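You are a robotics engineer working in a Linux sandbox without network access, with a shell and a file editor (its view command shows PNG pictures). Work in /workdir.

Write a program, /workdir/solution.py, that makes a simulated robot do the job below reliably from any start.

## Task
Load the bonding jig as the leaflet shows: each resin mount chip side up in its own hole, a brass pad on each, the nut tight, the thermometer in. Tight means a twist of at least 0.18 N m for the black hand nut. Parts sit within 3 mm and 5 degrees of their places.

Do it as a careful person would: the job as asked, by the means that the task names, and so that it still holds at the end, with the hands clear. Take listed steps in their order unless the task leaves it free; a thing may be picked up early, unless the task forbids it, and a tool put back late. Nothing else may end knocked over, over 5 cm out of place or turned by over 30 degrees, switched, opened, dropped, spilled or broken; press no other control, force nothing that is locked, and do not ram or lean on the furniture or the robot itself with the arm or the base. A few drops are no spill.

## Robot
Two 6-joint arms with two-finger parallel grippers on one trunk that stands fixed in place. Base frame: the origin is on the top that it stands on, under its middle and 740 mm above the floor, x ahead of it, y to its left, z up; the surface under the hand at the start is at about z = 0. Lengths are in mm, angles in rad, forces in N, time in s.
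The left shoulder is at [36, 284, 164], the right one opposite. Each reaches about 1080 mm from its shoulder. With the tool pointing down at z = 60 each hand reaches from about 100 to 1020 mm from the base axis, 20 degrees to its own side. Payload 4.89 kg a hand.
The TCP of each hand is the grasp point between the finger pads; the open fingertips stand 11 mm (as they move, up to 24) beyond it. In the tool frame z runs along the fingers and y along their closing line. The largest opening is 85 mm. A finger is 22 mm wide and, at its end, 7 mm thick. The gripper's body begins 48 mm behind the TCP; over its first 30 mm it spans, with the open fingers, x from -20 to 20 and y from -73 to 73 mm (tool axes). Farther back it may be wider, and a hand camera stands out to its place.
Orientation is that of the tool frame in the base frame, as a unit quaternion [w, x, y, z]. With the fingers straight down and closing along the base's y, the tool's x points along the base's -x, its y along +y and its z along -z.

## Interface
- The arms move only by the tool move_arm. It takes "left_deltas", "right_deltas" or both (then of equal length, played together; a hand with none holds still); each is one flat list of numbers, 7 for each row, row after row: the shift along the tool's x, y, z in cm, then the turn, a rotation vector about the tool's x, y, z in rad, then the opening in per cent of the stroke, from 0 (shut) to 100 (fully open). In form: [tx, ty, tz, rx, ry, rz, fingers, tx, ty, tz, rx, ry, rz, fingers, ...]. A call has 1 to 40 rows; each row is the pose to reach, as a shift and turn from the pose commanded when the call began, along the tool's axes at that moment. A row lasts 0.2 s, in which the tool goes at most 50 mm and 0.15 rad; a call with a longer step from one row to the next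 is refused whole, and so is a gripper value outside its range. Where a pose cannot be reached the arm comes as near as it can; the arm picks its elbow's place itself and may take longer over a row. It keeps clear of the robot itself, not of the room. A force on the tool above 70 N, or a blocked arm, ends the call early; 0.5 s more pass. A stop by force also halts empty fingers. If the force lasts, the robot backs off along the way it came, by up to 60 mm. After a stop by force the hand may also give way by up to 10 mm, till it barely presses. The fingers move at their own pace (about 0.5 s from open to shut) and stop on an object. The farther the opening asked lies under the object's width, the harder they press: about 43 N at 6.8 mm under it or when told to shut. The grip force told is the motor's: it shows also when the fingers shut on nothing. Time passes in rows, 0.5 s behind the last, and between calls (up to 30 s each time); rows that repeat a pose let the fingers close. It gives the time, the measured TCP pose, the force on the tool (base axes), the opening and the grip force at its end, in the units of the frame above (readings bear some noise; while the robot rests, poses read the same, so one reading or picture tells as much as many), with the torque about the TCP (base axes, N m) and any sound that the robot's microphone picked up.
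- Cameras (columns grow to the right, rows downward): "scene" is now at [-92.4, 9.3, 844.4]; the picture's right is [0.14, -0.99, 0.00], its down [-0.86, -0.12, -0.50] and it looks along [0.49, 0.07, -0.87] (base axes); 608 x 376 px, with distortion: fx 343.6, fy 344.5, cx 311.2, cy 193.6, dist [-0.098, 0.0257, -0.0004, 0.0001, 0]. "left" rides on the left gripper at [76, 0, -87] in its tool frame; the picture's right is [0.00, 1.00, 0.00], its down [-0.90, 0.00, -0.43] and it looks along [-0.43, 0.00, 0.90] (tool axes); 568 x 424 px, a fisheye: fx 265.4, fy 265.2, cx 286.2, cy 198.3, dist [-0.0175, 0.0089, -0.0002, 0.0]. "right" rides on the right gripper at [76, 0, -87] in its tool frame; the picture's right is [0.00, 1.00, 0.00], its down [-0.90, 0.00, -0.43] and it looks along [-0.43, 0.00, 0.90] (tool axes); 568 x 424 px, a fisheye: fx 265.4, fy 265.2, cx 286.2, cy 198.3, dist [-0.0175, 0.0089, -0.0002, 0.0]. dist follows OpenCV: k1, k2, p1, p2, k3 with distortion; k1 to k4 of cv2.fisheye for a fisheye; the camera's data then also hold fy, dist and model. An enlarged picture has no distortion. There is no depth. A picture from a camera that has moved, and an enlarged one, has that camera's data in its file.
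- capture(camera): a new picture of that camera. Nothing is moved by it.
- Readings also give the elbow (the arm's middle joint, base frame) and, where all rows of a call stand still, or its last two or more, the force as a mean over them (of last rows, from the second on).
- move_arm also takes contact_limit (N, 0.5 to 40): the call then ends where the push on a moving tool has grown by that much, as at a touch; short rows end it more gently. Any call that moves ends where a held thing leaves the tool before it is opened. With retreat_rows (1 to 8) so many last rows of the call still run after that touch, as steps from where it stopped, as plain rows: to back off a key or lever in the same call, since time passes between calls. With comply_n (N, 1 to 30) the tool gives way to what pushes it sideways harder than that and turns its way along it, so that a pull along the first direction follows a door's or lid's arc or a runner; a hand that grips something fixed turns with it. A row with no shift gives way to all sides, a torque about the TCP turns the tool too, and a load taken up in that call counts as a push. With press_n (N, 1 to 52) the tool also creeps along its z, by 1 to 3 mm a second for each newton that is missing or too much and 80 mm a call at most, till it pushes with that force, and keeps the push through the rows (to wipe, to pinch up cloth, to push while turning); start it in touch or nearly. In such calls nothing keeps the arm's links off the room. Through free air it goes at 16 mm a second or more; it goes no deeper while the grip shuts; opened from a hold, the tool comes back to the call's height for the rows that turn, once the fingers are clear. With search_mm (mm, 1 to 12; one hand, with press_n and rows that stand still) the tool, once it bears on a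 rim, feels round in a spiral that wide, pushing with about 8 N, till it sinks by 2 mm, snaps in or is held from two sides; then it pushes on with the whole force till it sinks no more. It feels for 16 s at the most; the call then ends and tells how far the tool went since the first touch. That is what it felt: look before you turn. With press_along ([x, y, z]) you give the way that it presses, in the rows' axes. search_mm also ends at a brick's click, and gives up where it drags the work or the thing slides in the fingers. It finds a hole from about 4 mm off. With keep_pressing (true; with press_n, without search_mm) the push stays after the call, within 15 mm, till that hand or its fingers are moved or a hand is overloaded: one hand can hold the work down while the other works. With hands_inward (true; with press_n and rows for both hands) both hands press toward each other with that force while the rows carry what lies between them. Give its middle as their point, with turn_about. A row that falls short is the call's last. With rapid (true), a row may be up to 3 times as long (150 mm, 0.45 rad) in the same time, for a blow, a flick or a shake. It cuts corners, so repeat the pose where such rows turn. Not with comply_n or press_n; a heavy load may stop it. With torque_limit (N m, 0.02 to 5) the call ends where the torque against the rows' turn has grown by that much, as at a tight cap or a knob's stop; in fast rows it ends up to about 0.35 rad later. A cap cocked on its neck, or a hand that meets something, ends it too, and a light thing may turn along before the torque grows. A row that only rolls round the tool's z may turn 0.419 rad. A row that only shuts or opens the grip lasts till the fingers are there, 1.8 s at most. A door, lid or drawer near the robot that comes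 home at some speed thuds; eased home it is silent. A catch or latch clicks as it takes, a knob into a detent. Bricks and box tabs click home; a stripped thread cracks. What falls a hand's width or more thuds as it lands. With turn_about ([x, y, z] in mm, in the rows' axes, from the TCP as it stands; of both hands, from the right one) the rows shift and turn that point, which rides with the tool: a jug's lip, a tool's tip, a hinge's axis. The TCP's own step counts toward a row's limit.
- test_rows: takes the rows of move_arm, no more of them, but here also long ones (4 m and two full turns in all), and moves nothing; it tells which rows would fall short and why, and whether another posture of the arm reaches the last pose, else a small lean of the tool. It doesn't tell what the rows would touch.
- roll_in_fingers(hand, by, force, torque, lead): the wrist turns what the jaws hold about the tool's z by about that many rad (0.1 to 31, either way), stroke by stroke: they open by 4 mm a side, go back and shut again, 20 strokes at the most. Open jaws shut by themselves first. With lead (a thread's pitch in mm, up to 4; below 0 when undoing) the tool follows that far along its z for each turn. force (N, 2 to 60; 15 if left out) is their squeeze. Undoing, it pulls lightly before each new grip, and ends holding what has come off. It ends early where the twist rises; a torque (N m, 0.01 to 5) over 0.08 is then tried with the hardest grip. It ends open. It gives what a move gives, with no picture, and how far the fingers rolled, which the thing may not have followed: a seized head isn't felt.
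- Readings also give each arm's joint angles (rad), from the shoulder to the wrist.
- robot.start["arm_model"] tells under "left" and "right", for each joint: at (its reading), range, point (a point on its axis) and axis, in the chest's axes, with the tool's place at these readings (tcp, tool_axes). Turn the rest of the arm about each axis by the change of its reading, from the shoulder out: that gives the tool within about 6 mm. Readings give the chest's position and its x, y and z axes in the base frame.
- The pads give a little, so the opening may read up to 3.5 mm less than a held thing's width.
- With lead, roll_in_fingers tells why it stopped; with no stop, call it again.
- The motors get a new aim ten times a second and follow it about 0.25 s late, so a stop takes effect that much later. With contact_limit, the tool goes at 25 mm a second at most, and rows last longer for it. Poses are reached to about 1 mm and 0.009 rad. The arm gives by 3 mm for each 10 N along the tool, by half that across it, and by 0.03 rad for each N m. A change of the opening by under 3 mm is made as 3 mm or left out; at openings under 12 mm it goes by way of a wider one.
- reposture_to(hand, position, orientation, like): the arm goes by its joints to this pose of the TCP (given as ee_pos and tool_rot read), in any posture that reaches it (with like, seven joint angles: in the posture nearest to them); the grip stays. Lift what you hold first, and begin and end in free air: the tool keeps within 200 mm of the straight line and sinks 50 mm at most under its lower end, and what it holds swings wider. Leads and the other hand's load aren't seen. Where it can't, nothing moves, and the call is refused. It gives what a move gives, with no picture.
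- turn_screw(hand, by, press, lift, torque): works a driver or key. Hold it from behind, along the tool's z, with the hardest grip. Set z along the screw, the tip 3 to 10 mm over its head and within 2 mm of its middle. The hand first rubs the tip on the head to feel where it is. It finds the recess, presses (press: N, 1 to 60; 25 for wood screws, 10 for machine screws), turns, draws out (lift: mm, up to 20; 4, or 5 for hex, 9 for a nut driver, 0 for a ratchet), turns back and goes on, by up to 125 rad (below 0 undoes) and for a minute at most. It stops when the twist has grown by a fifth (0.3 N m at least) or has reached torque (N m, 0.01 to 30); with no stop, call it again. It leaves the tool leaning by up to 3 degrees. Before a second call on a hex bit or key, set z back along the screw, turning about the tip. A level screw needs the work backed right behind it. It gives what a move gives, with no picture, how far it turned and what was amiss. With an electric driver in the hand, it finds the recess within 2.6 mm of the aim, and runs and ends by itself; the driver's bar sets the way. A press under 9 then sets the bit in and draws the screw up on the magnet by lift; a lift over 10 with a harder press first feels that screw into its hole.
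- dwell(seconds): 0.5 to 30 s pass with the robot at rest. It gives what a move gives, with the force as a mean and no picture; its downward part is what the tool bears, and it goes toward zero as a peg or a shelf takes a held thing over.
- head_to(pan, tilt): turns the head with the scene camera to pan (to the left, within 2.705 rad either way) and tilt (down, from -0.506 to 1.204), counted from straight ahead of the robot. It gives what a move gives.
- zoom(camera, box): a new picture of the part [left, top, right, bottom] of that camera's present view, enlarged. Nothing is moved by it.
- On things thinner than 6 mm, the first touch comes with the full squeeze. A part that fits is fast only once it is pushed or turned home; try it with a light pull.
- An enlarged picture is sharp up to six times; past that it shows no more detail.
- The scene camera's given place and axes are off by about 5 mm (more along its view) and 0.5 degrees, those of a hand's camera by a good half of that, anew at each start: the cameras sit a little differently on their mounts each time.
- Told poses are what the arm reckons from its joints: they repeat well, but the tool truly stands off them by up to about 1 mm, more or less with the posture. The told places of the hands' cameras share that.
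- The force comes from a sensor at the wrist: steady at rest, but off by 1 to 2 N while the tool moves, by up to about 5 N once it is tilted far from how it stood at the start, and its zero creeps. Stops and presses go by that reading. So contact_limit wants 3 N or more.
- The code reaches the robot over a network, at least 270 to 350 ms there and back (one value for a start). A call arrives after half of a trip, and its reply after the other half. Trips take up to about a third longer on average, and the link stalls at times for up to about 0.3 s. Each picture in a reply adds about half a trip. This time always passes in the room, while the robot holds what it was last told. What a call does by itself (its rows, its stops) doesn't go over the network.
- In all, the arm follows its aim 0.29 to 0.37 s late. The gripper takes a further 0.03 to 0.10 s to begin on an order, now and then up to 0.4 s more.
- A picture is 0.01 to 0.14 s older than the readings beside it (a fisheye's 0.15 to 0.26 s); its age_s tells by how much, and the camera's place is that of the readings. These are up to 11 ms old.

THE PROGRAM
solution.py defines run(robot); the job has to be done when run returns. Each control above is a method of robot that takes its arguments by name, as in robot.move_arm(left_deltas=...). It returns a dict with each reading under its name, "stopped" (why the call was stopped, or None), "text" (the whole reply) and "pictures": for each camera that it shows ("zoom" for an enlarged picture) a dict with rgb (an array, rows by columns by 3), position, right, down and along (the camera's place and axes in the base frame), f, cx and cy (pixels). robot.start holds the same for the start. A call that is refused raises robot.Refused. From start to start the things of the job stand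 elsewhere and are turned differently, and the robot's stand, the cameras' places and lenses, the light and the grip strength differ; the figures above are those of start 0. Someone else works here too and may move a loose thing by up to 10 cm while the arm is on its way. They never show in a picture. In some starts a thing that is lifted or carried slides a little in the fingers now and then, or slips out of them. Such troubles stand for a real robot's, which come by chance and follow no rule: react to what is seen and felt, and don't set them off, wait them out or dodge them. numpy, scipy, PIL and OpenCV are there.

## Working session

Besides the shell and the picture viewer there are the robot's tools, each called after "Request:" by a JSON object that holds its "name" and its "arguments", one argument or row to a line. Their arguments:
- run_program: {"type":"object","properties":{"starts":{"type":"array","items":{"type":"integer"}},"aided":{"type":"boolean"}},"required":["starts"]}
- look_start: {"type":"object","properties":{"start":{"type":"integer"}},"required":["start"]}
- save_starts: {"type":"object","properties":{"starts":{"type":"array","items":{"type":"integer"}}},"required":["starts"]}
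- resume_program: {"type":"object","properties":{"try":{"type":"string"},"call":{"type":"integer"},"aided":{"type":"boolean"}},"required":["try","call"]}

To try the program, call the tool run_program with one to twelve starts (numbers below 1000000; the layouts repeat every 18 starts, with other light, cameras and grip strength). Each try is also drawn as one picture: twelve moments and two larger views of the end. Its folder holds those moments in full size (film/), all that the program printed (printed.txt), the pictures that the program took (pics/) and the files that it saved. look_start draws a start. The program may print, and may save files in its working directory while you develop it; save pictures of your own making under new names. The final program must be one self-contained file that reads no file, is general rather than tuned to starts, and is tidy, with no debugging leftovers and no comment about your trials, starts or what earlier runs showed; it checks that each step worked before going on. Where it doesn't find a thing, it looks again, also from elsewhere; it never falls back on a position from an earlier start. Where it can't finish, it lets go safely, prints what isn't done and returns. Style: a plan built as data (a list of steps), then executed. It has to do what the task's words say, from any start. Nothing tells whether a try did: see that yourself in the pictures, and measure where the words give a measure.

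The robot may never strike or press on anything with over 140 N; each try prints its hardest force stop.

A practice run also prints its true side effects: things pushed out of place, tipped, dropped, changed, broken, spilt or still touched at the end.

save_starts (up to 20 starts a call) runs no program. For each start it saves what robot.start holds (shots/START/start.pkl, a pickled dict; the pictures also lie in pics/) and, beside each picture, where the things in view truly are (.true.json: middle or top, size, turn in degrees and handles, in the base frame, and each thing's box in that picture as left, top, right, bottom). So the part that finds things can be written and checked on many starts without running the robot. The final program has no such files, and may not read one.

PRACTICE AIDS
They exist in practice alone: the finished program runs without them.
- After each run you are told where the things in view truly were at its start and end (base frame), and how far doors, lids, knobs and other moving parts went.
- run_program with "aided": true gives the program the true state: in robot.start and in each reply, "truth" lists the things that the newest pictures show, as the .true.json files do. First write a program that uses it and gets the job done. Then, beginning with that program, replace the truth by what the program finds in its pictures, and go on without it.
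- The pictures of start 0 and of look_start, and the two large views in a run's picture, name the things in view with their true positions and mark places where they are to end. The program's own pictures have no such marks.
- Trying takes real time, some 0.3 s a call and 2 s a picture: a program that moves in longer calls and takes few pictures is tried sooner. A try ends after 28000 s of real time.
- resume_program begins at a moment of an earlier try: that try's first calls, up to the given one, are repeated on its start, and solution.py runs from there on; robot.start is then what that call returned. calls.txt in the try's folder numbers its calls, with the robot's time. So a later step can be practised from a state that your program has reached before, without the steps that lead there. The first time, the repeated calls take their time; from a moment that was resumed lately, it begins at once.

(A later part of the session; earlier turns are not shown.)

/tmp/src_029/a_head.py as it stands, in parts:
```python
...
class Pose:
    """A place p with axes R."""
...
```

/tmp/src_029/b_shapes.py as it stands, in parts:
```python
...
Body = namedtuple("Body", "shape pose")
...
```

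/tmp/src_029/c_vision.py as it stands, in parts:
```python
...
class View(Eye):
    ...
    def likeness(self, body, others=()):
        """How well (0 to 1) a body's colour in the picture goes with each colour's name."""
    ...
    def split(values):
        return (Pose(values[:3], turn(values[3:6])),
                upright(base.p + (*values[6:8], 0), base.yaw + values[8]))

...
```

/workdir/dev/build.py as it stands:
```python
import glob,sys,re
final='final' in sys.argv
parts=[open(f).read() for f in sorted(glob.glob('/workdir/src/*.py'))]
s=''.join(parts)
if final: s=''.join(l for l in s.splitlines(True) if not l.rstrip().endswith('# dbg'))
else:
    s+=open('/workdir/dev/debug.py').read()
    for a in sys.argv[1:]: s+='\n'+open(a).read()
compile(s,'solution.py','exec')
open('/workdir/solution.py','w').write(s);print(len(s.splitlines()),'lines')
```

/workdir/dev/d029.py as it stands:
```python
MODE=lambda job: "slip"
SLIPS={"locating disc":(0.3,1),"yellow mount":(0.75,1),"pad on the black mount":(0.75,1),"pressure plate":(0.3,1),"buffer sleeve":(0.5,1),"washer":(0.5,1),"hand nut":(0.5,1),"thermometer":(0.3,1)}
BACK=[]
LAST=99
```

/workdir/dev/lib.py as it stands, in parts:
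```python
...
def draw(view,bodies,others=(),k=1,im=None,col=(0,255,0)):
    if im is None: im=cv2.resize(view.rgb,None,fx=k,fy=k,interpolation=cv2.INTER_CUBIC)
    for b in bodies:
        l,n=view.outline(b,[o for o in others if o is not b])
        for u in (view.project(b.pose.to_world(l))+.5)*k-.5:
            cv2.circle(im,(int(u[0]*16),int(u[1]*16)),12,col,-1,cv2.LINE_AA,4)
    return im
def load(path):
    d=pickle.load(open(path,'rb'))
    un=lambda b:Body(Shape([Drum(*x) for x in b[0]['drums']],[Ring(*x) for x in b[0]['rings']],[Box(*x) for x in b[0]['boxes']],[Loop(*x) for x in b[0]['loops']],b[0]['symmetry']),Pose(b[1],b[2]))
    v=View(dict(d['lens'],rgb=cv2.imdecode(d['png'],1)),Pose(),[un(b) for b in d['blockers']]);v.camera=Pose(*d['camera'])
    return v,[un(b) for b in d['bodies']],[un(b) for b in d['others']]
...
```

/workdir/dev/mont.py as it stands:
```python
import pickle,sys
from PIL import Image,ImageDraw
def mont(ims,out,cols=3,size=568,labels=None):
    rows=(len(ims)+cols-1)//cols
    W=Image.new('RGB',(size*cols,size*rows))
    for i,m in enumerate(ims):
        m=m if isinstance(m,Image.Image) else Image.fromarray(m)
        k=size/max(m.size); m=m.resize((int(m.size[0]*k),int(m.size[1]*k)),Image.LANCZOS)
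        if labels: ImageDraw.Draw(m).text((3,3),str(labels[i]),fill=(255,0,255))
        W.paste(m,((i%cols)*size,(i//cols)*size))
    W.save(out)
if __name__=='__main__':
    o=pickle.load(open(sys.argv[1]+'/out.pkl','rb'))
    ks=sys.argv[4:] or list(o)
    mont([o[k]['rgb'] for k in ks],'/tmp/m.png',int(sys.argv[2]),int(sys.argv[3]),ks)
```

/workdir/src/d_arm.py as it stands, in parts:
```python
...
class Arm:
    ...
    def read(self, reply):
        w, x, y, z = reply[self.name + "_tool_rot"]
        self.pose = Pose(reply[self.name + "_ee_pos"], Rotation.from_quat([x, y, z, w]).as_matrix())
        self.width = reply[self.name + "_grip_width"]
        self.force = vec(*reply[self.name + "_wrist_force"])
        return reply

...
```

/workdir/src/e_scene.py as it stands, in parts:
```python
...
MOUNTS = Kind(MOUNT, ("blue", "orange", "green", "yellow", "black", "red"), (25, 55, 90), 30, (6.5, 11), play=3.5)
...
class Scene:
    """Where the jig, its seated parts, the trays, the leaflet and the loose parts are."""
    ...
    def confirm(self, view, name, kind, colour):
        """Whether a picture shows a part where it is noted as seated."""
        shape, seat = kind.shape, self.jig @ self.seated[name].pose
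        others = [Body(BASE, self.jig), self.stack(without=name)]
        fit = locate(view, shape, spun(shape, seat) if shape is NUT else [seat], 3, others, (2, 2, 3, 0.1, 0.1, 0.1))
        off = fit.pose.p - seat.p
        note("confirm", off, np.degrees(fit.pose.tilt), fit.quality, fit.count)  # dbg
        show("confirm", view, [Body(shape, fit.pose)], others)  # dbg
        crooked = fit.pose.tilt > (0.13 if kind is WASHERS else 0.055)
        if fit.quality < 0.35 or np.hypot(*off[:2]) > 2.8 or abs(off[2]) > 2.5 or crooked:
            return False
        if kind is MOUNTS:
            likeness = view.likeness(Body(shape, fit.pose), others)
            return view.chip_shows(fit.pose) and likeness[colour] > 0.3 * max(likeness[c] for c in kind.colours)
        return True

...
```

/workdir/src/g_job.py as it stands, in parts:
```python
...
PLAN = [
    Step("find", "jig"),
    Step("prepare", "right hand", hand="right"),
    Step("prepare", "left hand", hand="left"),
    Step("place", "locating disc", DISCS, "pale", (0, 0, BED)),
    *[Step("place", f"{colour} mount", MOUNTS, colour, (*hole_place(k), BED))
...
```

```bash
cd /workdir; sed -i 's/if fit.quality < 0.35 or np.hypot(\*off\[:2\]) > 2.8/if fit.quality < 0.5 or np.hypot(*off[:2]) > 2.8/' src/e_scene.py; grep -n "fit.quality < 0.5 or" src/e_scene.py; cat > /tmp/c10.py <<'EOF'
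import sys; sys.path.insert(0,'/workdir/dev')
import lib
from lib import *
ims=[]
for run in sorted(glob.glob('/workdir/runs/02[78]_*')):
    L=open(run+'/log.txt').read().splitlines(); pics={}; step=None
    for l in L:
        if ' == ' in l: step=l.split('== ')[1]
        if '_confirm' in l: pics.setdefault(step,l.split()[-1])
    steps={str(s):s for s in PLAN}
    v,b,o=load(f"{run}/{pics['place the locating disc']}.pkl")
    for col in MOUNTS.colours:
        a=steps[f'place the {col} mount']
        sc=Scene(); sc.jig=o[0].pose
        sc.seated={s.part:Body(s.kind.shape,Pose(s.seat)) for s in (PLAN[3],a)}
        msg=[]; lib.note=lambda *x: msg.append(x); sh=[]; lib.show=lambda n,v,b,o,**k: sh.append((b,o))
        ok=sc.confirm(v,a.part,a.kind,a.colour)
        if ok:
            print(run,col,msg, v.likeness(sh[0][0][0],sh[0][1])); ims.append(draw(v,*sh[0]))
mont(ims[:4],'/tmp/m.png',2,560,['']*4)
EOF
python /tmp/c10.py; cat src/c_vision.py
```

```text
318:        if fit.quality < 0.5 or np.hypot(*off[:2]) > 2.8 or abs(off[2]) > 2.5 or crooked:
/workdir/runs/027_start19 black [('confirm', array([-2.28,  1.36,  0.1 ]), np.float64(0.652311349530625), 0.7660916599202784, 24), ('chip', np.float32(32.339287))] {'red': np.float64(4.65072644771808e-37), 'orange': np.float64(0.0), 'yellow': np.float64(6.858526198227887e-38), 'green': np.float64(0.0007755879740768201), 'blue': np.float64(0.2800967931033787), 'brass': np.float64(0.0), 'black': np.float64(0.7198891990325029), 'pale': np.float64(0.0)}
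/workdir/runs/027_start28 black [('confirm', array([-2.04,  1.33, -0.59]), np.float64(0.6258390971722568), 0.7945083152929068, 23), ('chip', np.float32(43.98196))] {'red': np.float64(0.0), 'orange': np.float64(0.0), 'yellow': np.float64(0.0), 'green': np.float64(0.0), 'blue': np.float64(0.0), 'brass': np.float64(0.0), 'black': np.float64(1.0), 'pale': np.float64(0.0)}
/workdir/runs/028_start41 black [('confirm', array([-2.78,  0.32, -0.11]), np.float64(0.09919596443440845), 0.7014497906220193, 24), ('chip', np.float32(37.49389))] {'red': np.float64(0.0), 'orange': np.float64(0.0), 'yellow': np.float64(0.0), 'green': np.float64(0.0), 'blue': np.float64(0.0), 'brass': np.float64(0.0), 'black': np.float64(1.0), 'pale': np.float64(0.0)}
/workdir/runs/028_start49 blue [('confirm', array([ 1.44,  1.48, -0.59]), np.float64(1.0453466356462446), 0.7485786097349423, 57), ('chip', np.float32(19.405935))] {'red': np.float64(1.1354611388687933e-35), 'orange': np.float64(0.0), 'yellow': np.float64(1.2160204839722385e-38), 'green': np.float64(0.000988829533880608), 'blue': np.float64(0.48755939445968016), 'brass': np.float64(0.0), 'black': np.float64(0.5098045643638162), 'pale': np.float64(0.03878946847520172)}
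# ---------------------------------------------------------------------------------------------
# Pictures, and fitting shapes to their edges

HUES = {"red": (2, 11), "orange": (23, 11), "yellow": (52, 13), "green": (135, 25), "blue": (221, 20)}
COLOUR_RINGS = (0.55, 0.7, 0.85, 1.3, 1.6, 1.9)
CHIP_RADII = np.arange(2.0, 11.0)


def sample(image, uv):
    """Bilinear look-up at an array of pixel places."""
    flat = np.asarray(uv, np.float32).reshape(-1, 2)
    columns = 4096
    padded = np.zeros(((len(flat) // columns + 1) * columns, 2), np.float32)
    padded[:len(flat)] = flat
    values = cv2.remap(image, padded.reshape(-1, columns, 2), None, cv2.INTER_LINEAR,
                       borderMode=cv2.BORDER_REPLICATE)
    values = values.reshape(len(padded), -1)
    return values[:len(flat)].reshape(*np.shape(uv)[:-1], values.shape[1])


def camera_pose(picture):
    axes = np.column_stack([picture["right"], picture["down"], picture["along"]])
    u, _, vt = np.linalg.svd(axes)
    return Pose(picture["position"], u @ vt)


def through_lens(lens, local):
    """Pixel places of points given in a camera's frame."""
    depth = np.maximum(local[..., 2], 1e-3)
    x, y = local[..., 0] / depth, local[..., 1] / depth
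    k = lens.get("dist")
    if lens.get("model") == "fisheye":
        off = np.hypot(x, y) + 1e-12
        a = np.arctan(off)
        scale = a * (1 + k[0] * a ** 2 + k[1] * a ** 4 + k[2] * a ** 6 + k[3] * a ** 8) / off
    elif k is not None:
        square = np.minimum(x * x + y * y, 2.0)
        scale = 1 + k[0] * square + k[1] * square ** 2
    else:
        scale = 1.0
    return np.stack([lens["cx"] + lens["f"] * scale * x, lens["cy"] + lens.get("fy", lens["f"]) * scale * y], -1)


class Eye:
    """A camera at a pose, and the bodies that stand in its way."""

    def __init__(self, lens, camera, blockers=()):
        self.lens, self.camera, self.blockers = lens, camera, list(blockers)
        self.size = vec(*lens["rgb"].shape[1::-1])

    def project(self, points):
        return through_lens(self.lens, self.camera.to_local(points))

    def shows(self, points, margin=3):
        uv = self.project(points)
        inside = ((uv > margin) & (uv < self.size - 1 - margin)).all(-1)
        return inside & (self.camera.to_local(points)[..., 2] > 20)

    def pixel_size(self, point):
        return max(self.camera.to_local(point)[2], 20) / self.lens["f"]

    def at_height(self, point, z):
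        """The point on the same line of sight at another height."""
        way = point - self.camera.p
        return self.camera.p + way * (z - self.camera.p[2]) / way[2]

    def box_round(self, point, radius):
        """A square part of the picture that holds a ball."""
        half = self.lens["f"] * np.arcsin(min(radius / np.linalg.norm(point - self.camera.p), 0.6))
        middle = np.clip(self.project(point), half, self.size - half)
        return [int(v) for v in (*(middle - half), *(middle + half))]

    def outline(self, body, others=(), spacing=None):
        """The body's edge points that can be seen, in its own frame, with their normals in the picture."""
        eye = self.camera.p
        spacing = spacing or 6 * self.pixel_size(body.pose.p)
        local, tangents = edges_of(body.shape, body.pose.to_local(eye), spacing)
        points = body.pose.to_world(local)
        along = self.project(points + tangents @ body.pose.R.T * 0.1) - self.project(points)
        seen = self.shows(points) & ~hidden_by(body, points, eye, -0.08)
        seen &= np.linalg.norm(along, axis=1) * self.pixel_size(body.pose.p) > 0.025
        for other in self.blockers:
            seen &= ~hidden_by(other, points, eye, -0.5)
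        for other in others:
            seen &= ~hidden_by(other, points, eye, -0.1)
        return local[seen], unit(along[seen]) @ np.array([[0.0, -1.0], [1.0, 0.0]])


class View(Eye):
    """A picture, seen through the camera that took it."""

    def __init__(self, picture, mount_error=Pose(), blockers=()):
        self.told = camera_pose(picture)
        super().__init__(picture, self.told @ mount_error, blockers)
        self.rgb = np.ascontiguousarray(picture["rgb"])
        self.tone = (255 * ((self.rgb.astype(np.float32) + 6) / 261) ** 0.7).astype(np.float32)
        self.soft = cv2.GaussianBlur(self.tone, (0, 0), 1.0)
        self._directions = {}

    def shrunk(self, pixel, point):
        """The same view with pixels that span that much at a point."""
        side = int(self.size[0] * min(1, self.pixel_size(point) / pixel))
        scale = side / self.size[0]
        picture = dict(self.lens, rgb=cv2.resize(self.rgb, None, fx=scale, fy=scale, interpolation=cv2.INTER_AREA))
        picture.update({key: self.lens[key] * scale for key in ("f", "fy") if key in self.lens})
        picture.update({key: (self.lens[key] + 0.5) * scale - 0.5 for key in ("cx", "cy")})
        return View(picture, self.told.inverse() @ self.camera, self.blockers)

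    @cached_property
    def edges(self):
        """For each pixel the doubled angle of its colour gradient, as a vector of length 0 to 1."""
        gx, gy = cv2.Sobel(self.soft, -1, 1, 0, scale=1 / 8), cv2.Sobel(self.soft, -1, 0, 1, scale=1 / 8)
        xx, yy, xy = (gx * gx).sum(2), (gy * gy).sum(2), (gx * gy).sum(2)
        return np.dstack([xx - yy, 2 * xy]) / (xx + yy + 3.0 ** 2)[..., None]

    def directions(self, blur):
        if blur not in self._directions:
            self._directions[blur] = cv2.GaussianBlur(self.edges, (0, 0), blur)
        return self._directions[blur]

    def covered_by(self, bodies):
        """The pixels in which some bodies show, with a small margin."""
        mask = np.zeros(self.rgb.shape[:2], np.uint8)
        for points in solids(bodies):
            if self.camera.to_local(points)[:, 2].min() > 10:
                cv2.fillConvexPoly(mask, cv2.convexHull(self.project(points).round().astype(np.int32)), 1)
        return cv2.dilate(mask, cv2.getStructuringElement(cv2.MORPH_ELLIPSE, (9, 9))) > 0

    def traced(self, bodies):
        """The pixels in which the edges of some bodies show, give or take a millimetre."""
        mask = np.zeros(self.rgb.shape[:2], np.float32)
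        for body in bodies:
            pixel = self.pixel_size(body.pose.p)
            local, normals = self.outline(body, spacing=3)
            uv, along = self.project(body.pose.to_world(local)), normals[:, ::-1] * (2 / pixel, -2 / pixel)
            cv2.polylines(mask, np.int32(np.stack([uv - along, uv + along], 1)), False, 1, int(2 / pixel) + 1)
        return mask

    def clutter(self, points, known, known_edges):
        """How many edges that run all ways (0 to 1) lie round each point, other than known ones."""
        strength = np.linalg.norm(self.edges, axis=2) * ~self.covered_by(known + self.blockers) * (1 - known_edges)
        blur = 12 / self.pixel_size(points.mean(0))
        every_way = cv2.GaussianBlur(strength ** 2, (0, 0), blur)
        one_way = np.linalg.norm(cv2.GaussianBlur(self.edges * strength[..., None], (0, 0), blur), axis=2)
        return sample(every_way - one_way, self.project(points))[:, 0]

    def chip_shows(self, mount):
        """Whether the top face of a mount at a pose bears a chip."""
        ways = np.array([heading(a) for a in np.arange(24) * np.pi / 12])
        tones = sample(self.soft, self.project(mount.to_world(CHIP_RADII[:, None, None] * ways + EZ * MOUNT.height)))
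        contrast = np.median(np.linalg.norm(tones[2:] - tones[:-2], axis=2).max(0))
        note("chip", contrast)  # dbg
        return contrast > 14

    def likeness(self, body, others=()):
        """How well (0 to 1) a body's colour in the picture goes with each colour's name."""
        uv = self.project(body.pose.to_world(self.outline(body, others)[0]))
        middle = (uv.min(0) + uv.max(0)) / 2
        inside, around = (sample(self.rgb, middle + (cv2.convexHull(np.float32(uv))[:, 0] - middle) * scales)
                          .reshape(-1, 3) / np.float32(255) for scales in np.reshape(COLOUR_RINGS, (2, 3, 1, 1)))
        hues, saturations, _ = cv2.cvtColor(inside[None], cv2.COLOR_RGB2HSV)[0].T
        hue, saturation, _ = cv2.cvtColor(np.median(inside, 0)[None, None], cv2.COLOR_RGB2HSV)[0, 0]
        lightness = np.median(inside) / max(np.median(around), 0.05)
        vivid = np.interp(saturation, (0.25, 0.42), (0, 1))
        scores = {name: vivid * np.exp(-0.5 * (wrap(hue - own, 360) / leeway) ** 2)
                  for name, (own, leeway) in HUES.items()}
        scores["brass"] = min(1.0, 3 * np.mean((saturations > 0.3) & (np.abs(hues - 47) < 22)))
        scores["black"] = (1 - vivid) * max(np.interp(lightness, (0.5, 0.75), (1, 0)),
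                                            np.interp(np.median(inside), (0.25, 0.35), (1, 0)))
        scores["pale"] = (1 - vivid) * np.interp(lightness, (0.35, 0.55), (0, 1))
        return scores

    def nearest_edges(self, uv, normals, reach):
        """How far along each normal the likeliest edge lies (px), and how clear it is (0 to 1)."""
        steps = np.arange(-reach - 1.5, reach + 1.6, 0.5)
        line = uv[:, None] + steps[None, :, None] * normals[:, None]
        aside = 2.0 * normals[:, None, ::-1] * (1, -1)
        profile = sum(sample(self.soft, line + k * aside) for k in (-1, 0, 1)) / 3
        slope = np.linalg.norm(profile[:, 4:] - profile[:, :-4], axis=2) / 2
        steps = steps[3:-3]
        before, here, after = slope[:, :-2], slope[:, 1:-1], slope[:, 2:]
        clear = here ** 2 / (here ** 2 + 3.0 ** 2) * ((here >= before) & (here > after))
        merit = clear * (1 + 0.12 * np.log1p(here)) * np.exp(-(steps / reach) ** 2)
        rows, best = np.arange(len(uv)), merit.argmax(1)
        a, b, c = before[rows, best], here[rows, best], after[rows, best]
        return steps[best] + np.clip(0.25 * (c - a) / np.maximum(2 * b - a - c, 1e-6), -0.25, 0.25), clear[rows, best]


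def doubled(normals):
    return np.stack([normals[..., 0] ** 2 - normals[..., 1] ** 2, 2 * normals[..., 0] * normals[..., 1]], -1)


def best_shifts(view, body, others, reach, plane):
    """Slide a body in a plane (two directions); the two places where its outline matches best, with scores."""
    pixel = view.pixel_size(body.pose.p)
    local, normals = view.outline(body, others, max(12 * pixel, body.shape.radius / 12))
    if len(local) < 8:
        return [(-1.0, body.pose)]
    points = body.pose.to_world(local)
    uv = view.project(points)
    rates = np.stack([view.project(points + way) - uv for way in plane])
    step = max(2.5 * pixel, reach / 30)
    ticks = np.arange(-int(reach / step), int(reach / step) + 1) * step
    shifts = np.stack(np.meshgrid(ticks, ticks), -1).reshape(-1, 2)
    shifts = shifts[np.linalg.norm(shifts, axis=1) <= reach]
    found = sample(view.directions(round(0.5 * step / pixel + 0.3)), uv + np.tensordot(shifts, rates, 1))
    scores = (found * doubled(normals)).sum(2).mean(1)
    best = scores.argmax()
    second = np.where(np.linalg.norm(shifts - shifts[best], axis=1) > 4 * step + 3, scores, -1).argmax()
    return [(scores[k], body.pose.shifted(shifts[k] @ np.array(plane))) for k in (best, second)
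            if scores[k] >= min(scores[best], 0.5 * scores[best])]


def solve_edges(places, targets, normals, weights, start, spread, scale):
    """Robust least squares: the parameters that bring places(parameters) onto the edges found."""
    values = np.array(start, float)
    misses = ((places(values) - targets) * normals).sum(1)
    nudges = np.diag(np.minimum(spread, 1e-3))
    rates = np.column_stack([(((places(values + n) - targets) * normals).sum(1) - misses) / n.sum() for n in nudges])
    prior = 1 / np.square(spread)
    change = np.zeros(len(values))
    for _ in range(5):
        trust = 0.25 * weights / (1 + ((misses + rates @ change) / scale) ** 2) ** 2 / scale ** 2
        change = np.linalg.solve(rates.T @ (rates * trust[:, None]) + np.diag(prior),
                                 -rates.T @ (trust * misses) - prior * values)
    return values + change


Fit = namedtuple("Fit", "pose quality count weakest", defaults=(0.0, 0, 0.0))
LEVEL = (30, 30, 1e-4, 1e-6, 1e-6, 0.3)
STANDING = (30, 30, 5, 1e-6, 1e-6, 0.3)
FREE = (30, 30, 10, 0.3, 0.3, 0.3)


def fit_at(view, body, others=()):
    """How well (0 to 1) a picture bears out a body's outline: in all, and in its weakest direction."""
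    local, normals = view.outline(body, others)
    if len(local) < 12:
        return Fit(body.pose)
    uv = view.project(body.pose.to_world(local))
    reach = np.clip(round(0.7 / view.pixel_size(body.pose.p)), 2, 5)
    offsets, clear = view.nearest_edges(uv, normals, reach)
    along = (unit(sample(view.directions(1), uv + offsets[:, None] * normals)) * doubled(normals)).sum(1)
    scores = clear * np.exp(-(offsets / (0.75 * reach)) ** 2) * np.clip(along + 0.2, 0, 1)
    facing = (normals @ np.array([heading(k * np.pi / 6)[:2] for k in range(6)]).T) ** 4
    return Fit(body.pose, float(scores.mean()), len(local), float((scores @ facing / (facing.sum(0) + 1)).min()))


def refine(view, body, others=(), spread=LEVEL, axes=np.eye(3)):
    """Fit a body to the edges near its outline.  spread: how far it may shift and turn along axes."""
    def posed(values):
        return body.pose.turned(turn(axes @ values[3:]), middle).shifted(axes @ values[:3])

    middle, values = middle_of(body), np.zeros(6)
    for reach in (7, 5, 3.5, 2.5, 2, 2):
        pose = posed(values)
        local, normals = view.outline(Body(body.shape, pose), others)
        if len(local) < 12:
            return Fit(body.pose)
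        uv = view.project(pose.to_world(local))
        offsets, clear = view.nearest_edges(uv, normals, reach)
        values = solve_edges(lambda v: view.project(posed(v).to_world(local)), uv + offsets[:, None] * normals,
                             normals, clear, values, np.array(spread, float), 0.6 * reach)
    return fit_at(view, Body(body.shape, posed(values)), others)


def locate_all(view, shape, guesses, reach, others=(), spread=LEVEL, axes=np.eye(3), plane=(EX, EY), keep=3):
    """Distinct fits of a shape within reach of the guessed poses, the best first."""
    rough = sorted((found for pose in guesses for found in best_shifts(view, Body(shape, pose), others, reach, plane)),
                   key=lambda found: -found[0])
    starts = []
    for _, pose in rough:
        if len(starts) < keep and all(max(apart(pose, other) / (6, 0.03)) > 1 for other in starts):
            starts.append(pose)
    return sorted((refine(view, Body(shape, pose), others, spread, axes) for pose in starts),
                  key=lambda fit: -fit.quality)


def locate(*args, **options):
    return locate_all(*args, **options)[0]


def fit_in_fingers(view, body, hand, width):
    """Fit a held body, which may have slid or swivelled between the fingers; of like fits, the nearest."""
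    x, y, z = hand.R.T
    pinch = hand.p + z * (fingertip(width) - 5)
    guesses = [body.pose.turned(turn(y * angle), pinch) for angle in (0, -0.12, 0.12, -0.3, 0.3, -0.5, 0.5)]
    freedom = dict(spread=(4, 1, 4, 0.03, 0.2, 0.05), axes=hand.R)
    coarse = view.shrunk(0.4, middle_of(body))
    rough = [refine(coarse, body, **freedom), *locate_all(coarse, body.shape, guesses, 15, plane=(x, z), **freedom)]
    fits = [refine(view, Body(body.shape, fit.pose), **freedom) for fit in rough]
    return max(fits, key=lambda fit: fit.quality - apart(fit.pose, body.pose) @ (0.006, 0.25))


def spun(shape, pose):
    """A pose turned about its own axis in every way that looks different."""
    count = 1 if shape.symmetry == ROUND else 36 // shape.symmetry
    return [pose @ upright((0, 0, 0), 2 * np.pi * k / 36) for k in range(count)]


def tiles(middle, half_x, half_y, pitch):
    """Places on a grid round a middle."""
    xs, ys = (np.arange(-round(half / pitch), round(half / pitch) + 1) * pitch for half in (half_x, half_y))
    return np.stack(np.meshgrid(middle[0] + xs, middle[1] + ys, [0.0]), -1).reshape(-1, 3)


def calibrate(views, base):
    """How a hand camera really sits on its mount, from views of the bare base all round."""
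    def split(values):
        return (Pose(values[:3], turn(values[3:6])),
                upright(base.p + (*values[6:8], 0), base.yaw + values[8]))

    values = np.zeros(9)
    spread = vec(3, 3, 3, 0.006, 0.006, 0.006, 20, 20, 0.1)
    for reach in (None, 6, 4, 3, 2, 2):
        error, pose = split(values)
        matches = []
        for view in views:
            view.camera = view.told @ error
            seen_at = pose if reach else locate(view, BASE, [pose], 12, spread=(30, 30, 3, 0.005, 0.005, 0.1)).pose
            local, normals = view.outline(Body(BASE, seen_at))
            uv = view.project(seen_at.to_world(local))
            offsets, clear = view.nearest_edges(uv, normals, reach or 3)
            matches.append((local, uv + offsets[:, None] * normals, normals, clear))

        def places(v):
            error, pose = split(v)
            return np.vstack([through_lens(view.lens, (view.told @ error).to_local(pose.to_world(match[0])))
                              for view, match in zip(views, matches)])

        targets, normals, clear = (np.concatenate([m[k] for m in matches]) for k in (1, 2, 3))
        values = solve_edges(places, targets, normals, clear * (1 if reach else 400), values, spread,
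                             0.8 * reach if reach else 20)
    return split(values)
```

```bash
cd /workdir; rm -rf /tmp/src_030; cp -r src /tmp/src_030; python dev/build.py dev/x_drop.py dev/d029.py; cat dev/sum.py
```

```text
2081 lines
"""python dev/sum.py RUNPREFIX : one-screen summary of debug runs."""
import sys,glob,re,numpy as np
for run in sorted(r for a in sys.argv[1:] for r in glob.glob(f'/workdir/runs/{a}*')):
    L=open(run+'/log.txt').read().splitlines(); print('##',run.split('/')[-1],L[-1])
    step='';low={}
    nums=lambda s:[float(x) for x in re.findall(r'-?\d+\.?\d*',s)]
    def worst(k,v): low[k]=min(low.get(k,9),v)
    for l in L:
        w=l.split(); c=w[0]; t=' '.join(w[3:]); k=w[3]; n=nums(t)
        if k=='==': 
            if t==step: print(c,'again',t)
            step=t; continue
        say=False
        if k=='unreachable': low['unreachable']=low.get('unreachable',0)+1
        if k in('TROUBLE','SOUND','searched') or k=='STOPPED' and 'twist' not in t: say=True
        if k=='load': worst(k,n[6]); say=np.linalg.norm(n[:3])>2.5 or np.linalg.norm(n[3:6])>3 or n[6]<.55
        if k=='examine': worst(k,n[7]); say=np.linalg.norm(n[3:6])>4 or n[6]>1 or n[7]<.58
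        if k=='confirm': worst(k,n[4]); say=n[4]<.55 or np.hypot(*n[:2])>1.8 or abs(n[2])>1.5 or n[3]>2.5
        if k=='jig': worst(k,n[7]); say=n[7]<.6
        if k=='find_jig': say=n[4]<.55
        if k=='scene': worst('scene',n[3]); worst('leaflet',n[8])
        pass
        if k=='transfer': say=n[0]>3 or n[1]>0 or n[5]>.1 or n[6]>.1
        if k=='survey':
            it=re.findall(r'\((\d) (\w+) \[(.*?)\] (\d+) ([\d.]+)\)',t); print(c,'survey',len(it),'parts;',' '.join(f'{a}{b}[{p}]/{ti}/{float(m):.2f}' for a,b,p,ti,m in it if int(ti)>2 or float(m)<.62))
        if say: print(c,step[13:30],'|',t[:130])
    print('lowest',{k:round(v,2) for k,v in low.items()})
```

Request:
{"name": "run_program", "arguments": {
  "starts": [32,8,9,5]
}}

```text
start 32: the program ran to its end; ended at 2237 s after 953 calls; force stops 0; side effects: none; picture: runs/030_start32/film.png
truly, at the start (base frame, mm): bonding jig base middle [340.0, 120.0, 58.0], turned -90.0 degrees; white locating disc middle [405.0, 405.0, 21.0], turned -90.0 degrees; red resin mount middle [212.0, 374.0, 18.0], turned 82.0 degrees; black resin mount middle [283.0, 517.0, 16.0], turned -94.0 degrees; yellow resin mount middle [237.0, 295.0, 18.0], turned -90.0 degrees; green resin mount middle [300.0, 295.0, 18.0], turned -90.0 degrees; orange resin mount middle [300.0, 370.0, 18.0], turned -90.0 degrees; blue resin mount middle [214.0, 470.0, 18.0], turned -57.0 degrees; brass pressure pad middle [304.0, -55.0, 23.0], turned -90.0 degrees; brass pressure pad middle [304.0, -130.0, 23.0], turned -90.0 degrees; brass pressure pad middle [304.0, -205.0, 23.0], turned -90.0 degrees; brass pressure pad middle [236.0, -55.0, 23.0], turned -90.0 degrees; brass pressure pad middle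 [221.0, -135.0, 23.0], turned 129.0 degrees; brass pressure pad middle [232.0, -235.0, 23.0], turned -144.0 degrees; pressure plate middle [415.0, -68.0, 19.0], turned -90.0 degrees; red buffer sleeve middle [386.0, -163.0, 16.0], turned -99.0 degrees
truly, at the end (base frame, mm): bonding jig base middle [340.0, 120.0, 58.0], turned -90.0 degrees; white locating disc middle [339.0, 120.0, 34.0], turned -90.0 degrees; red resin mount middle [339.0, 72.0, 31.0], turned -26.0 degrees; black resin mount middle [381.0, 96.0, 31.0], turned -72.0 degrees; yellow resin mount middle [381.0, 144.0, 31.0], turned 44.0 degrees; green resin mount middle [339.0, 167.0, 31.0], turned -91.0 degrees; orange resin mount middle [298.0, 145.0, 31.0], turned -4.0 degrees; blue resin mount middle [298.0, 96.0, 31.0], turned 166.0 degrees; brass pressure pad middle [298.0, 96.0, 52.0], turned -90.0 degrees; brass pressure pad middle [339.0, 167.0, 52.0], turned -90.0 degrees; brass pressure pad middle [339.0, 72.0, 52.0], turned 72.0 degrees; brass pressure pad middle [298.0, 144.0, 52.0], turned -91.0 degrees; brass pressure pad middle [381.0, 144.0, 52.0], turned 173.0 degrees; brass pressure pad middle [381.0, 96.0, 52.0], turned -159.0 degrees; pressure plate middle [340.0, 121.0, 61.0], turned -90.0 degrees; red buffer sleeve middle [340.0, 121.0, 80.0], turned -97.0 degrees
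While trying to place the locating disc: let go on purpose
While trying to place the yellow mount: let go on purpose
While trying to place the pad on the black mount: let go on purpose
While trying to place the pressure plate: let go on purpose
While trying to place the buffer sleeve: let go on purpose
While trying to place the washer: let go on purpose
While trying to place the hand nut: let go on purpose
While trying to place the thermometer: let go on purpose
left: []

start 8: the program ran to its end; ended at 5461 s after 2100 calls; force stops 0; side effects: none; picture: runs/030_start8/film.png
truly, at the start (base frame, mm): bonding jig base middle [340.0, 120.0, 58.0], turned -90.0 degrees; white locating disc middle [405.0, 405.0, 21.0], turned -90.0 degrees; red resin mount middle [237.0, 370.0, 18.0], turned -90.0 degrees; black resin mount middle [299.0, 462.0, 18.0], turned 127.0 degrees; yellow resin mount middle [237.0, 295.0, 18.0], turned -90.0 degrees; green resin mount middle [300.0, 295.0, 18.0], turned -90.0 degrees; orange resin mount middle [300.0, 370.0, 18.0], turned -90.0 degrees; blue resin mount middle [248.0, 459.0, 18.0], turned 87.0 degrees; brass pressure pad middle [304.0, -55.0, 23.0], turned -90.0 degrees; brass pressure pad middle [304.0, -130.0, 23.0], turned -90.0 degrees; brass pressure pad middle [304.0, -205.0, 23.0], turned -90.0 degrees; brass pressure pad middle [236.0, -55.0, 23.0], turned -90.0 degrees; brass pressure pad middle [236.0, -130.0, 23.0], turned -90.0 degrees; brass pressure pad middle [221.0, -238.0, 23.0], turned 96.0 degrees; pressure plate middle [415.0, -68.0, 19.0], turned -90.0 degrees; red buffer sleeve middle [464.0, -185.0, 16.0], turned 38.0 degrees
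truly, at the end (base frame, mm): bonding jig base middle [340.0, 120.0, 58.0], turned -90.0 degrees; white locating disc middle [339.0, 120.0, 34.0], turned -90.0 degrees; red resin mount middle [339.0, 71.0, 31.0], turned -107.0 degrees; black resin mount middle [381.0, 96.0, 31.0], turned 60.0 degrees; yellow resin mount middle [381.0, 144.0, 31.0], turned -81.0 degrees; green resin mount middle [339.0, 167.0, 31.0], turned -117.0 degrees; orange resin mount middle [298.0, 143.0, 31.0], turned -89.0 degrees; blue resin mount middle [298.0, 95.0, 31.0], turned 11.0 degrees; brass pressure pad middle [298.0, 95.0, 52.0], turned -89.0 degrees; brass pressure pad middle [339.0, 167.0, 52.0], turned -89.0 degrees; brass pressure pad middle [382.0, 95.0, 52.0], turned -89.0 degrees; brass pressure pad middle [298.0, 143.0, 52.0], turned -90.0 degrees; brass pressure pad middle [381.0, 143.0, 52.0], turned -61.0 degrees; brass pressure pad middle [340.0, 72.0, 52.0], turned 97.0 degrees; pressure plate middle [340.0, 119.0, 61.0], turned -90.0 degrees; red buffer sleeve middle [340.0, 119.0, 80.0], turned 37.0 degrees
While trying to place the locating disc: let go on purpose
While trying to place the yellow mount: let go on purpose
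While trying to place the red mount: the fingers did not get hold of it
While trying to place the pad on the black mount: let go on purpose
While trying to place the pressure plate: let go on purpose
While trying to place the buffer sleeve: let go on purpose
While trying to place the washer: let go on purpose
While trying to place the hand nut: let go on purpose
While trying to place the thermometer: let go on purpose
While trying to place the thermometer: it was not found
While trying to place the thermometer: it was not found
While trying to place the thermometer: it was not found
While trying to place the thermometer: it was not found
While trying to place the thermometer: it was not found
While trying to place the thermometer: it was not found
While trying to place the thermometer: it was not found
While trying to place the thermometer: it was not found
While trying to place the thermometer: it was not found
left: ['place the thermometer']

start 9: the program ran to its end; ended at 2133 s after 908 calls; force stops 0; side effects: none; picture: runs/030_start9/film.png
truly, at the start (base frame, mm): bonding jig base middle [390.0, 120.0, 58.0], turned -90.0 degrees; white locating disc middle [455.0, 405.0, 21.0], turned -90.0 degrees; red resin mount middle [273.0, 351.0, 18.0], turned -97.0 degrees; black resin mount middle [350.0, 445.0, 18.0], turned -90.0 degrees; yellow resin mount middle [287.0, 295.0, 18.0], turned -90.0 degrees; green resin mount middle [350.0, 295.0, 18.0], turned -90.0 degrees; orange resin mount middle [350.0, 370.0, 18.0], turned -90.0 degrees; blue resin mount middle [277.0, 482.0, 18.0], turned 28.0 degrees; brass pressure pad middle [359.0, -59.0, 23.0], turned -91.0 degrees; brass pressure pad middle [359.0, -134.0, 23.0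], turned -91.0 degrees; brass pressure pad middle [375.0, -246.0, 23.0], turned -53.0 degrees; brass pressure pad middle [291.0, -58.0, 23.0], turned -91.0 degrees; brass pressure pad middle [291.0, -133.0, 23.0], turned -91.0 degrees; brass pressure pad middle [290.0, -208.0, 23.0], turned -91.0 degrees; pressure plate middle [470.0, -73.0, 19.0], turned -91.0 degrees; red buffer sleeve middle [509.0, -180.0, 16.0], turned -91.0 degrees
truly, at the end (base frame, mm): bonding jig base middle [389.0, 120.0, 58.0], turned -90.0 degrees; white locating disc middle [390.0, 121.0, 34.0], turned -90.0 degrees; red resin mount middle [390.0, 73.0, 31.0], turned 155.0 degrees; black resin mount middle [432.0, 97.0, 31.0], turned -138.0 degrees; yellow resin mount middle [431.0, 145.0, 31.0], turned -54.0 degrees; green resin mount middle [390.0, 169.0, 31.0], turned -121.0 degrees; orange resin mount middle [349.0, 144.0, 31.0], turned -87.0 degrees; blue resin mount middle [349.0, 97.0, 31.0], turned -57.0 degrees; brass pressure pad middle [348.0, 96.0, 52.0], turned -91.0 degrees; brass pressure pad middle [390.0, 168.0, 52.0], turned -79.0 degrees; brass pressure pad middle [432.0, 97.0, 52.0], turned -89.0 degrees; brass pressure pad middle [349.0, 145.0, 52.0], turned -91.0 degrees; brass pressure pad middle [431.0, 145.0, 52.0], turned -91.0 degrees; brass pressure pad middle [390.0, 72.0, 52.0], turned -60.0 degrees; pressure plate middle [389.0, 120.0, 61.0], turned -90.0 degrees; red buffer sleeve middle [389.0, 120.0, 80.0], turned -70.0 degrees
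While trying to place the locating disc: let go on purpose
While trying to place the yellow mount: let go on purpose
While trying to place the pad on the green mount: it slipped out of the fingers
While trying to place the pad on the black mount: let go on purpose
While trying to place the pressure plate: let go on purpose
While trying to place the buffer sleeve: let go on purpose
While trying to place the buffer sleeve: it slipped out of the fingers
While trying to place the washer: let go on purpose
While trying to place the washer: it slipped out of the fingers
While trying to place the hand nut: let go on purpose
While trying to place the thermometer: let go on purpose
left: []

start 5: the program ran to its end; ended at 1962 s after 821 calls; force stops 0; side effects: none; picture: runs/030_start5/film.png
truly, at the start (base frame, mm): bonding jig base middle [290.0, 20.0, 58.0], turned -90.0 degrees; white locating disc middle [355.0, 305.0, 21.0], turned -90.0 degrees; red resin mount middle [187.0, 270.0, 18.0], turned -90.0 degrees; black resin mount middle [233.0, 355.0, 18.0], turned 20.0 degrees; yellow resin mount middle [187.0, 195.0, 18.0], turned -90.0 degrees; green resin mount middle [250.0, 195.0, 18.0], turned -90.0 degrees; orange resin mount middle [233.0, 275.0, 18.0], turned -99.0 degrees; blue resin mount middle [184.0, 329.0, 18.0], turned -178.0 degrees; brass pressure pad middle [254.0, -155.0, 23.0], turned -90.0 degrees; brass pressure pad middle [254.0, -230.0, 23.0], turned -90.0 degrees; brass pressure pad middle [254.0, -305.0, 23.0], turned -90.0 degrees; brass pressure pad middle [186.0, -155.0, 23.0], turned -90.0 degrees; brass pressure pad middle [189.0, -213.0, 23.0], turned 22.0 degrees; brass pressure pad middle [186.0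, -305.0, 23.0], turned -90.0 degrees; pressure plate middle [365.0, -168.0, 19.0], turned -90.0 degrees; red buffer sleeve middle [405.0, -275.0, 16.0], turned -90.0 degrees
truly, at the end (base frame, mm): bonding jig base middle [289.0, 20.0, 58.0], turned -90.0 degrees; white locating disc middle [289.0, 20.0, 34.0], turned -90.0 degrees; red resin mount middle [289.0, -28.0, 31.0], turned -164.0 degrees; black resin mount middle [331.0, -3.0, 31.0], turned 17.0 degrees; yellow resin mount middle [331.0, 44.0, 31.0], turned -34.0 degrees; green resin mount middle [289.0, 67.0, 31.0], turned -119.0 degrees; orange resin mount middle [247.0, 44.0, 31.0], turned -102.0 degrees; blue resin mount middle [248.0, -4.0, 31.0], turned 149.0 degrees; brass pressure pad middle [247.0, -4.0, 52.0], turned -90.0 degrees; brass pressure pad middle [331.0, 44.0, 52.0], turned -88.0 degrees; brass pressure pad middle [331.0, -3.0, 52.0], turned -103.0 degrees; brass pressure pad middle [247.0, 44.0, 52.0], turned -90.0 degrees; brass pressure pad middle [289.0, 67.0, 52.0], turned 23.0 degrees; brass pressure pad middle [290.0, -27.0, 52.0], turned -180.0 degrees; pressure plate middle [289.0, 20.0, 61.0], turned -90.0 degrees; red buffer sleeve middle [289.0, 19.0, 80.0], turned 7.0 degrees
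While trying to place the locating disc: let go on purpose
While trying to place the orange mount: the fingers did not get hold of it
While trying to place the yellow mount: let go on purpose
While trying to place the pad on the black mount: let go on purpose
While trying to place the pressure plate: let go on purpose
While trying to place the buffer sleeve: let go on purpose
While trying to place the washer: let go on purpose
While trying to place the hand nut: let go on purpose
While trying to place the thermometer: let go on purpose
left: []
```

```bash
cd /workdir; grep -n -E "==|TROUBLE|SOUND|transfer| survey " runs/030_start8/log.txt | sed -n '/thermometer/,$p' | cut -c1-260 | head -24; ls runs/030_start8 runs/030_start8/film; python dev/sum.py 030_start8 030_start5 | grep -B3 -A3 "did not get" | cut -c1-220
```

```text
1338: 674 1555.8 2595 == place the thermometer
1339: 676 1563.6 2601 transfer left cost 2.027 hold 0 27 lean 0.400 0.400 tilt 0.000 0.000 [409,51,23]
1342: 679 1569.9 2608 transfer left cost 1.678 hold 0 27 lean 0.400 0.400 tilt 0.000 0.000 [409,51,23]
1344: 684 1583.3 2623    SOUND {'heard': 'thud'}
1345: 685 1584.9 2625 TROUBLE let go on purpose [355.10,120.40,176.50]
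1346: 685 1584.9 2625 == place the thermometer
1406: 703 1595.3 2703 survey [355.10,120.40,0] ((8 black [405,280,8] 0 0.800))
1461: 717 1637.6 2767 survey [339.93,374.25,0] ((8 black [406,280,8] 0 0.840))
1533: 733 1673.4 2844 survey [469.93,299.25,0] ((8 black [405,279,8] 0 0.810))
1587: 746 1718.0 2897 survey [369.93,539.25,0] ((8 black [405,279,8] 0 0.810))
1732: 779 1748.2 3045 survey [229.93,249.25,0] ((8 black [405,280,8] 0 0.790))
1823: 799 1827.9 3147 survey [339.93,119.25,0] ((8 black [405,280,8] 0 0.800))
1880: 814 1891.6 3220 survey [339.93,-135.75,0] ((8 black [405,280,8] 0 0.800))
1903: 820 1928.8 3257 survey [469.93,-60.75,0] ((8 black [405,280,8] 0 0.800))
1978: 838 1947.9 3369 survey [229.93,-10.75,0] ((8 black [405,280,8] 0 0.800))
2006: 846 2005.6 3407 survey [369.93,-300.75,0] ((8 black [405,280,8] 0 0.800))
2007: 846 2005.6 3407 TROUBLE it was not found [388.60,-301.60,289]
2008: 846 2005.6 3407 == place the thermometer
2037: 856 2028.4 3444 survey [388.60,-301.60,0] ((8 black [405,280,8] 0 0.800))
2098: 872 2051.7 3535 survey [339.93,374.25,0] ((8 black [406,280,8] 0 0.830))
2170: 888 2102.0 3634 survey [469.93,299.25,0] ((8 black [406,280,8] 0 0.810))
2231: 903 2158.1 3700 survey [369.93,539.25,0] ((8 black [406,280,8] 0 0.810))
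2375: 936 2197.1 3862 survey [229.93,249.25,0] ((8 black [405,280,8] 0 0.770))
2466: 957 2294.5 3985 survey [339.93,119.25,0] ((8 black [405,279,8] 0 0.780))
runs/030_start8:
calls.txt
dbg
film
film.png
log.txt
pics
printed.txt
solution.py
state

runs/030_start8/film:
00_0s.png
01_108s.png
02_225s.png
03_542s.png
04_927s.png
05_1276s.png
06_2018s.png
07_2617s.png
08_3219s.png
09_3958s.png
10_4618s.png
11_5461s.png
127 locating disc | STOPPED move_arm stopped in row 2 (left hand): it sank and bears again, or is held from two sides; the commanded pose is now the m
127 locating disc | searched [0.12,1.43,3.20] [-1.30,-2.60,-5.60]
130 locating disc | load [-1.54,0.09,2.56] [0.25,0.48,-0.04] 0.846 254 26.000
167 orange mount | TROUBLE the fingers did not get hold of it [233.80,276,39.10]
167 again == place the orange mount
192 survey 17 parts; 7pale[429,160,10]/68/0.72
239 yellow mount | TROUBLE let go on purpose [331.50,44,160.40]
--
235 yellow mount | transfer left cost 4.615 hold 1.500 30 lean 0.463 0.628 tilt 1.565 0.550 [302,394,16]
243 again == place the yellow mount
246 yellow mount | examine [300.30,394.60,8.00] [0.04,5.17,-0.00] 0.000 0.874 yellow
289 red mount | TROUBLE the fingers did not get hold of it [240.80,367.90,40.10]
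289 again == place the red mount
309 survey 13 parts; 7pale[183,328,0]/0/0.57
404 pad on the black  | SOUND {'heard': 'thud'}
```

View /workdir/runs/030_start8/film.png

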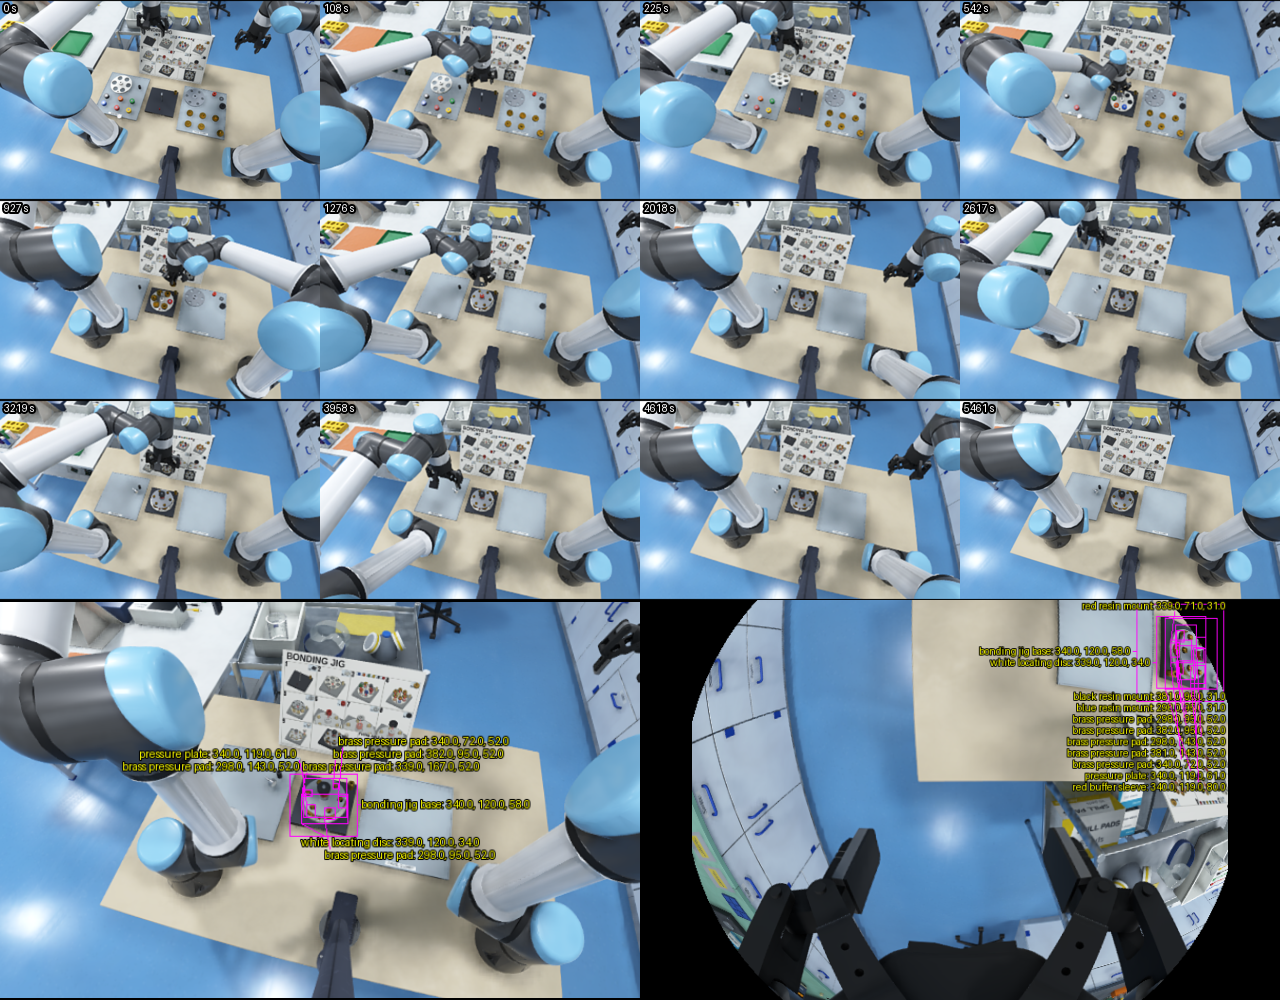

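```bash
cd /workdir; grep -n "_survey" runs/030_start8/log.txt | sed -n '/^13[4-9][0-9]/,$p;' | head -0; awk 'NR>1346 && NR<2010 && /_survey/ {print $NF}' runs/030_start8/log.txt | tr '\n' ' '; cat > /tmp/c11.py <<'EOF'
import sys; sys.path.insert(0,'/workdir/dev')
from lib import *
L=open('/workdir/runs/030_start8/log.txt').read().splitlines()[1346:2010]
fs=[l.split()[-1] for l in L if l.endswith('_survey')]
ims=[load(f'/workdir/runs/030_start8/{f}.pkl')[0].rgb for f in fs]
mont([ims[k] for k in (0,2,4,7)],'/tmp/m.png',2,620,['']*4)
EOF
python /tmp/c11.py
```

```text
dbg/323_survey dbg/336_survey dbg/351_survey dbg/363_survey dbg/395_survey dbg/414_survey dbg/427_survey dbg/432_survey dbg/449_survey dbg/456_survey 
```

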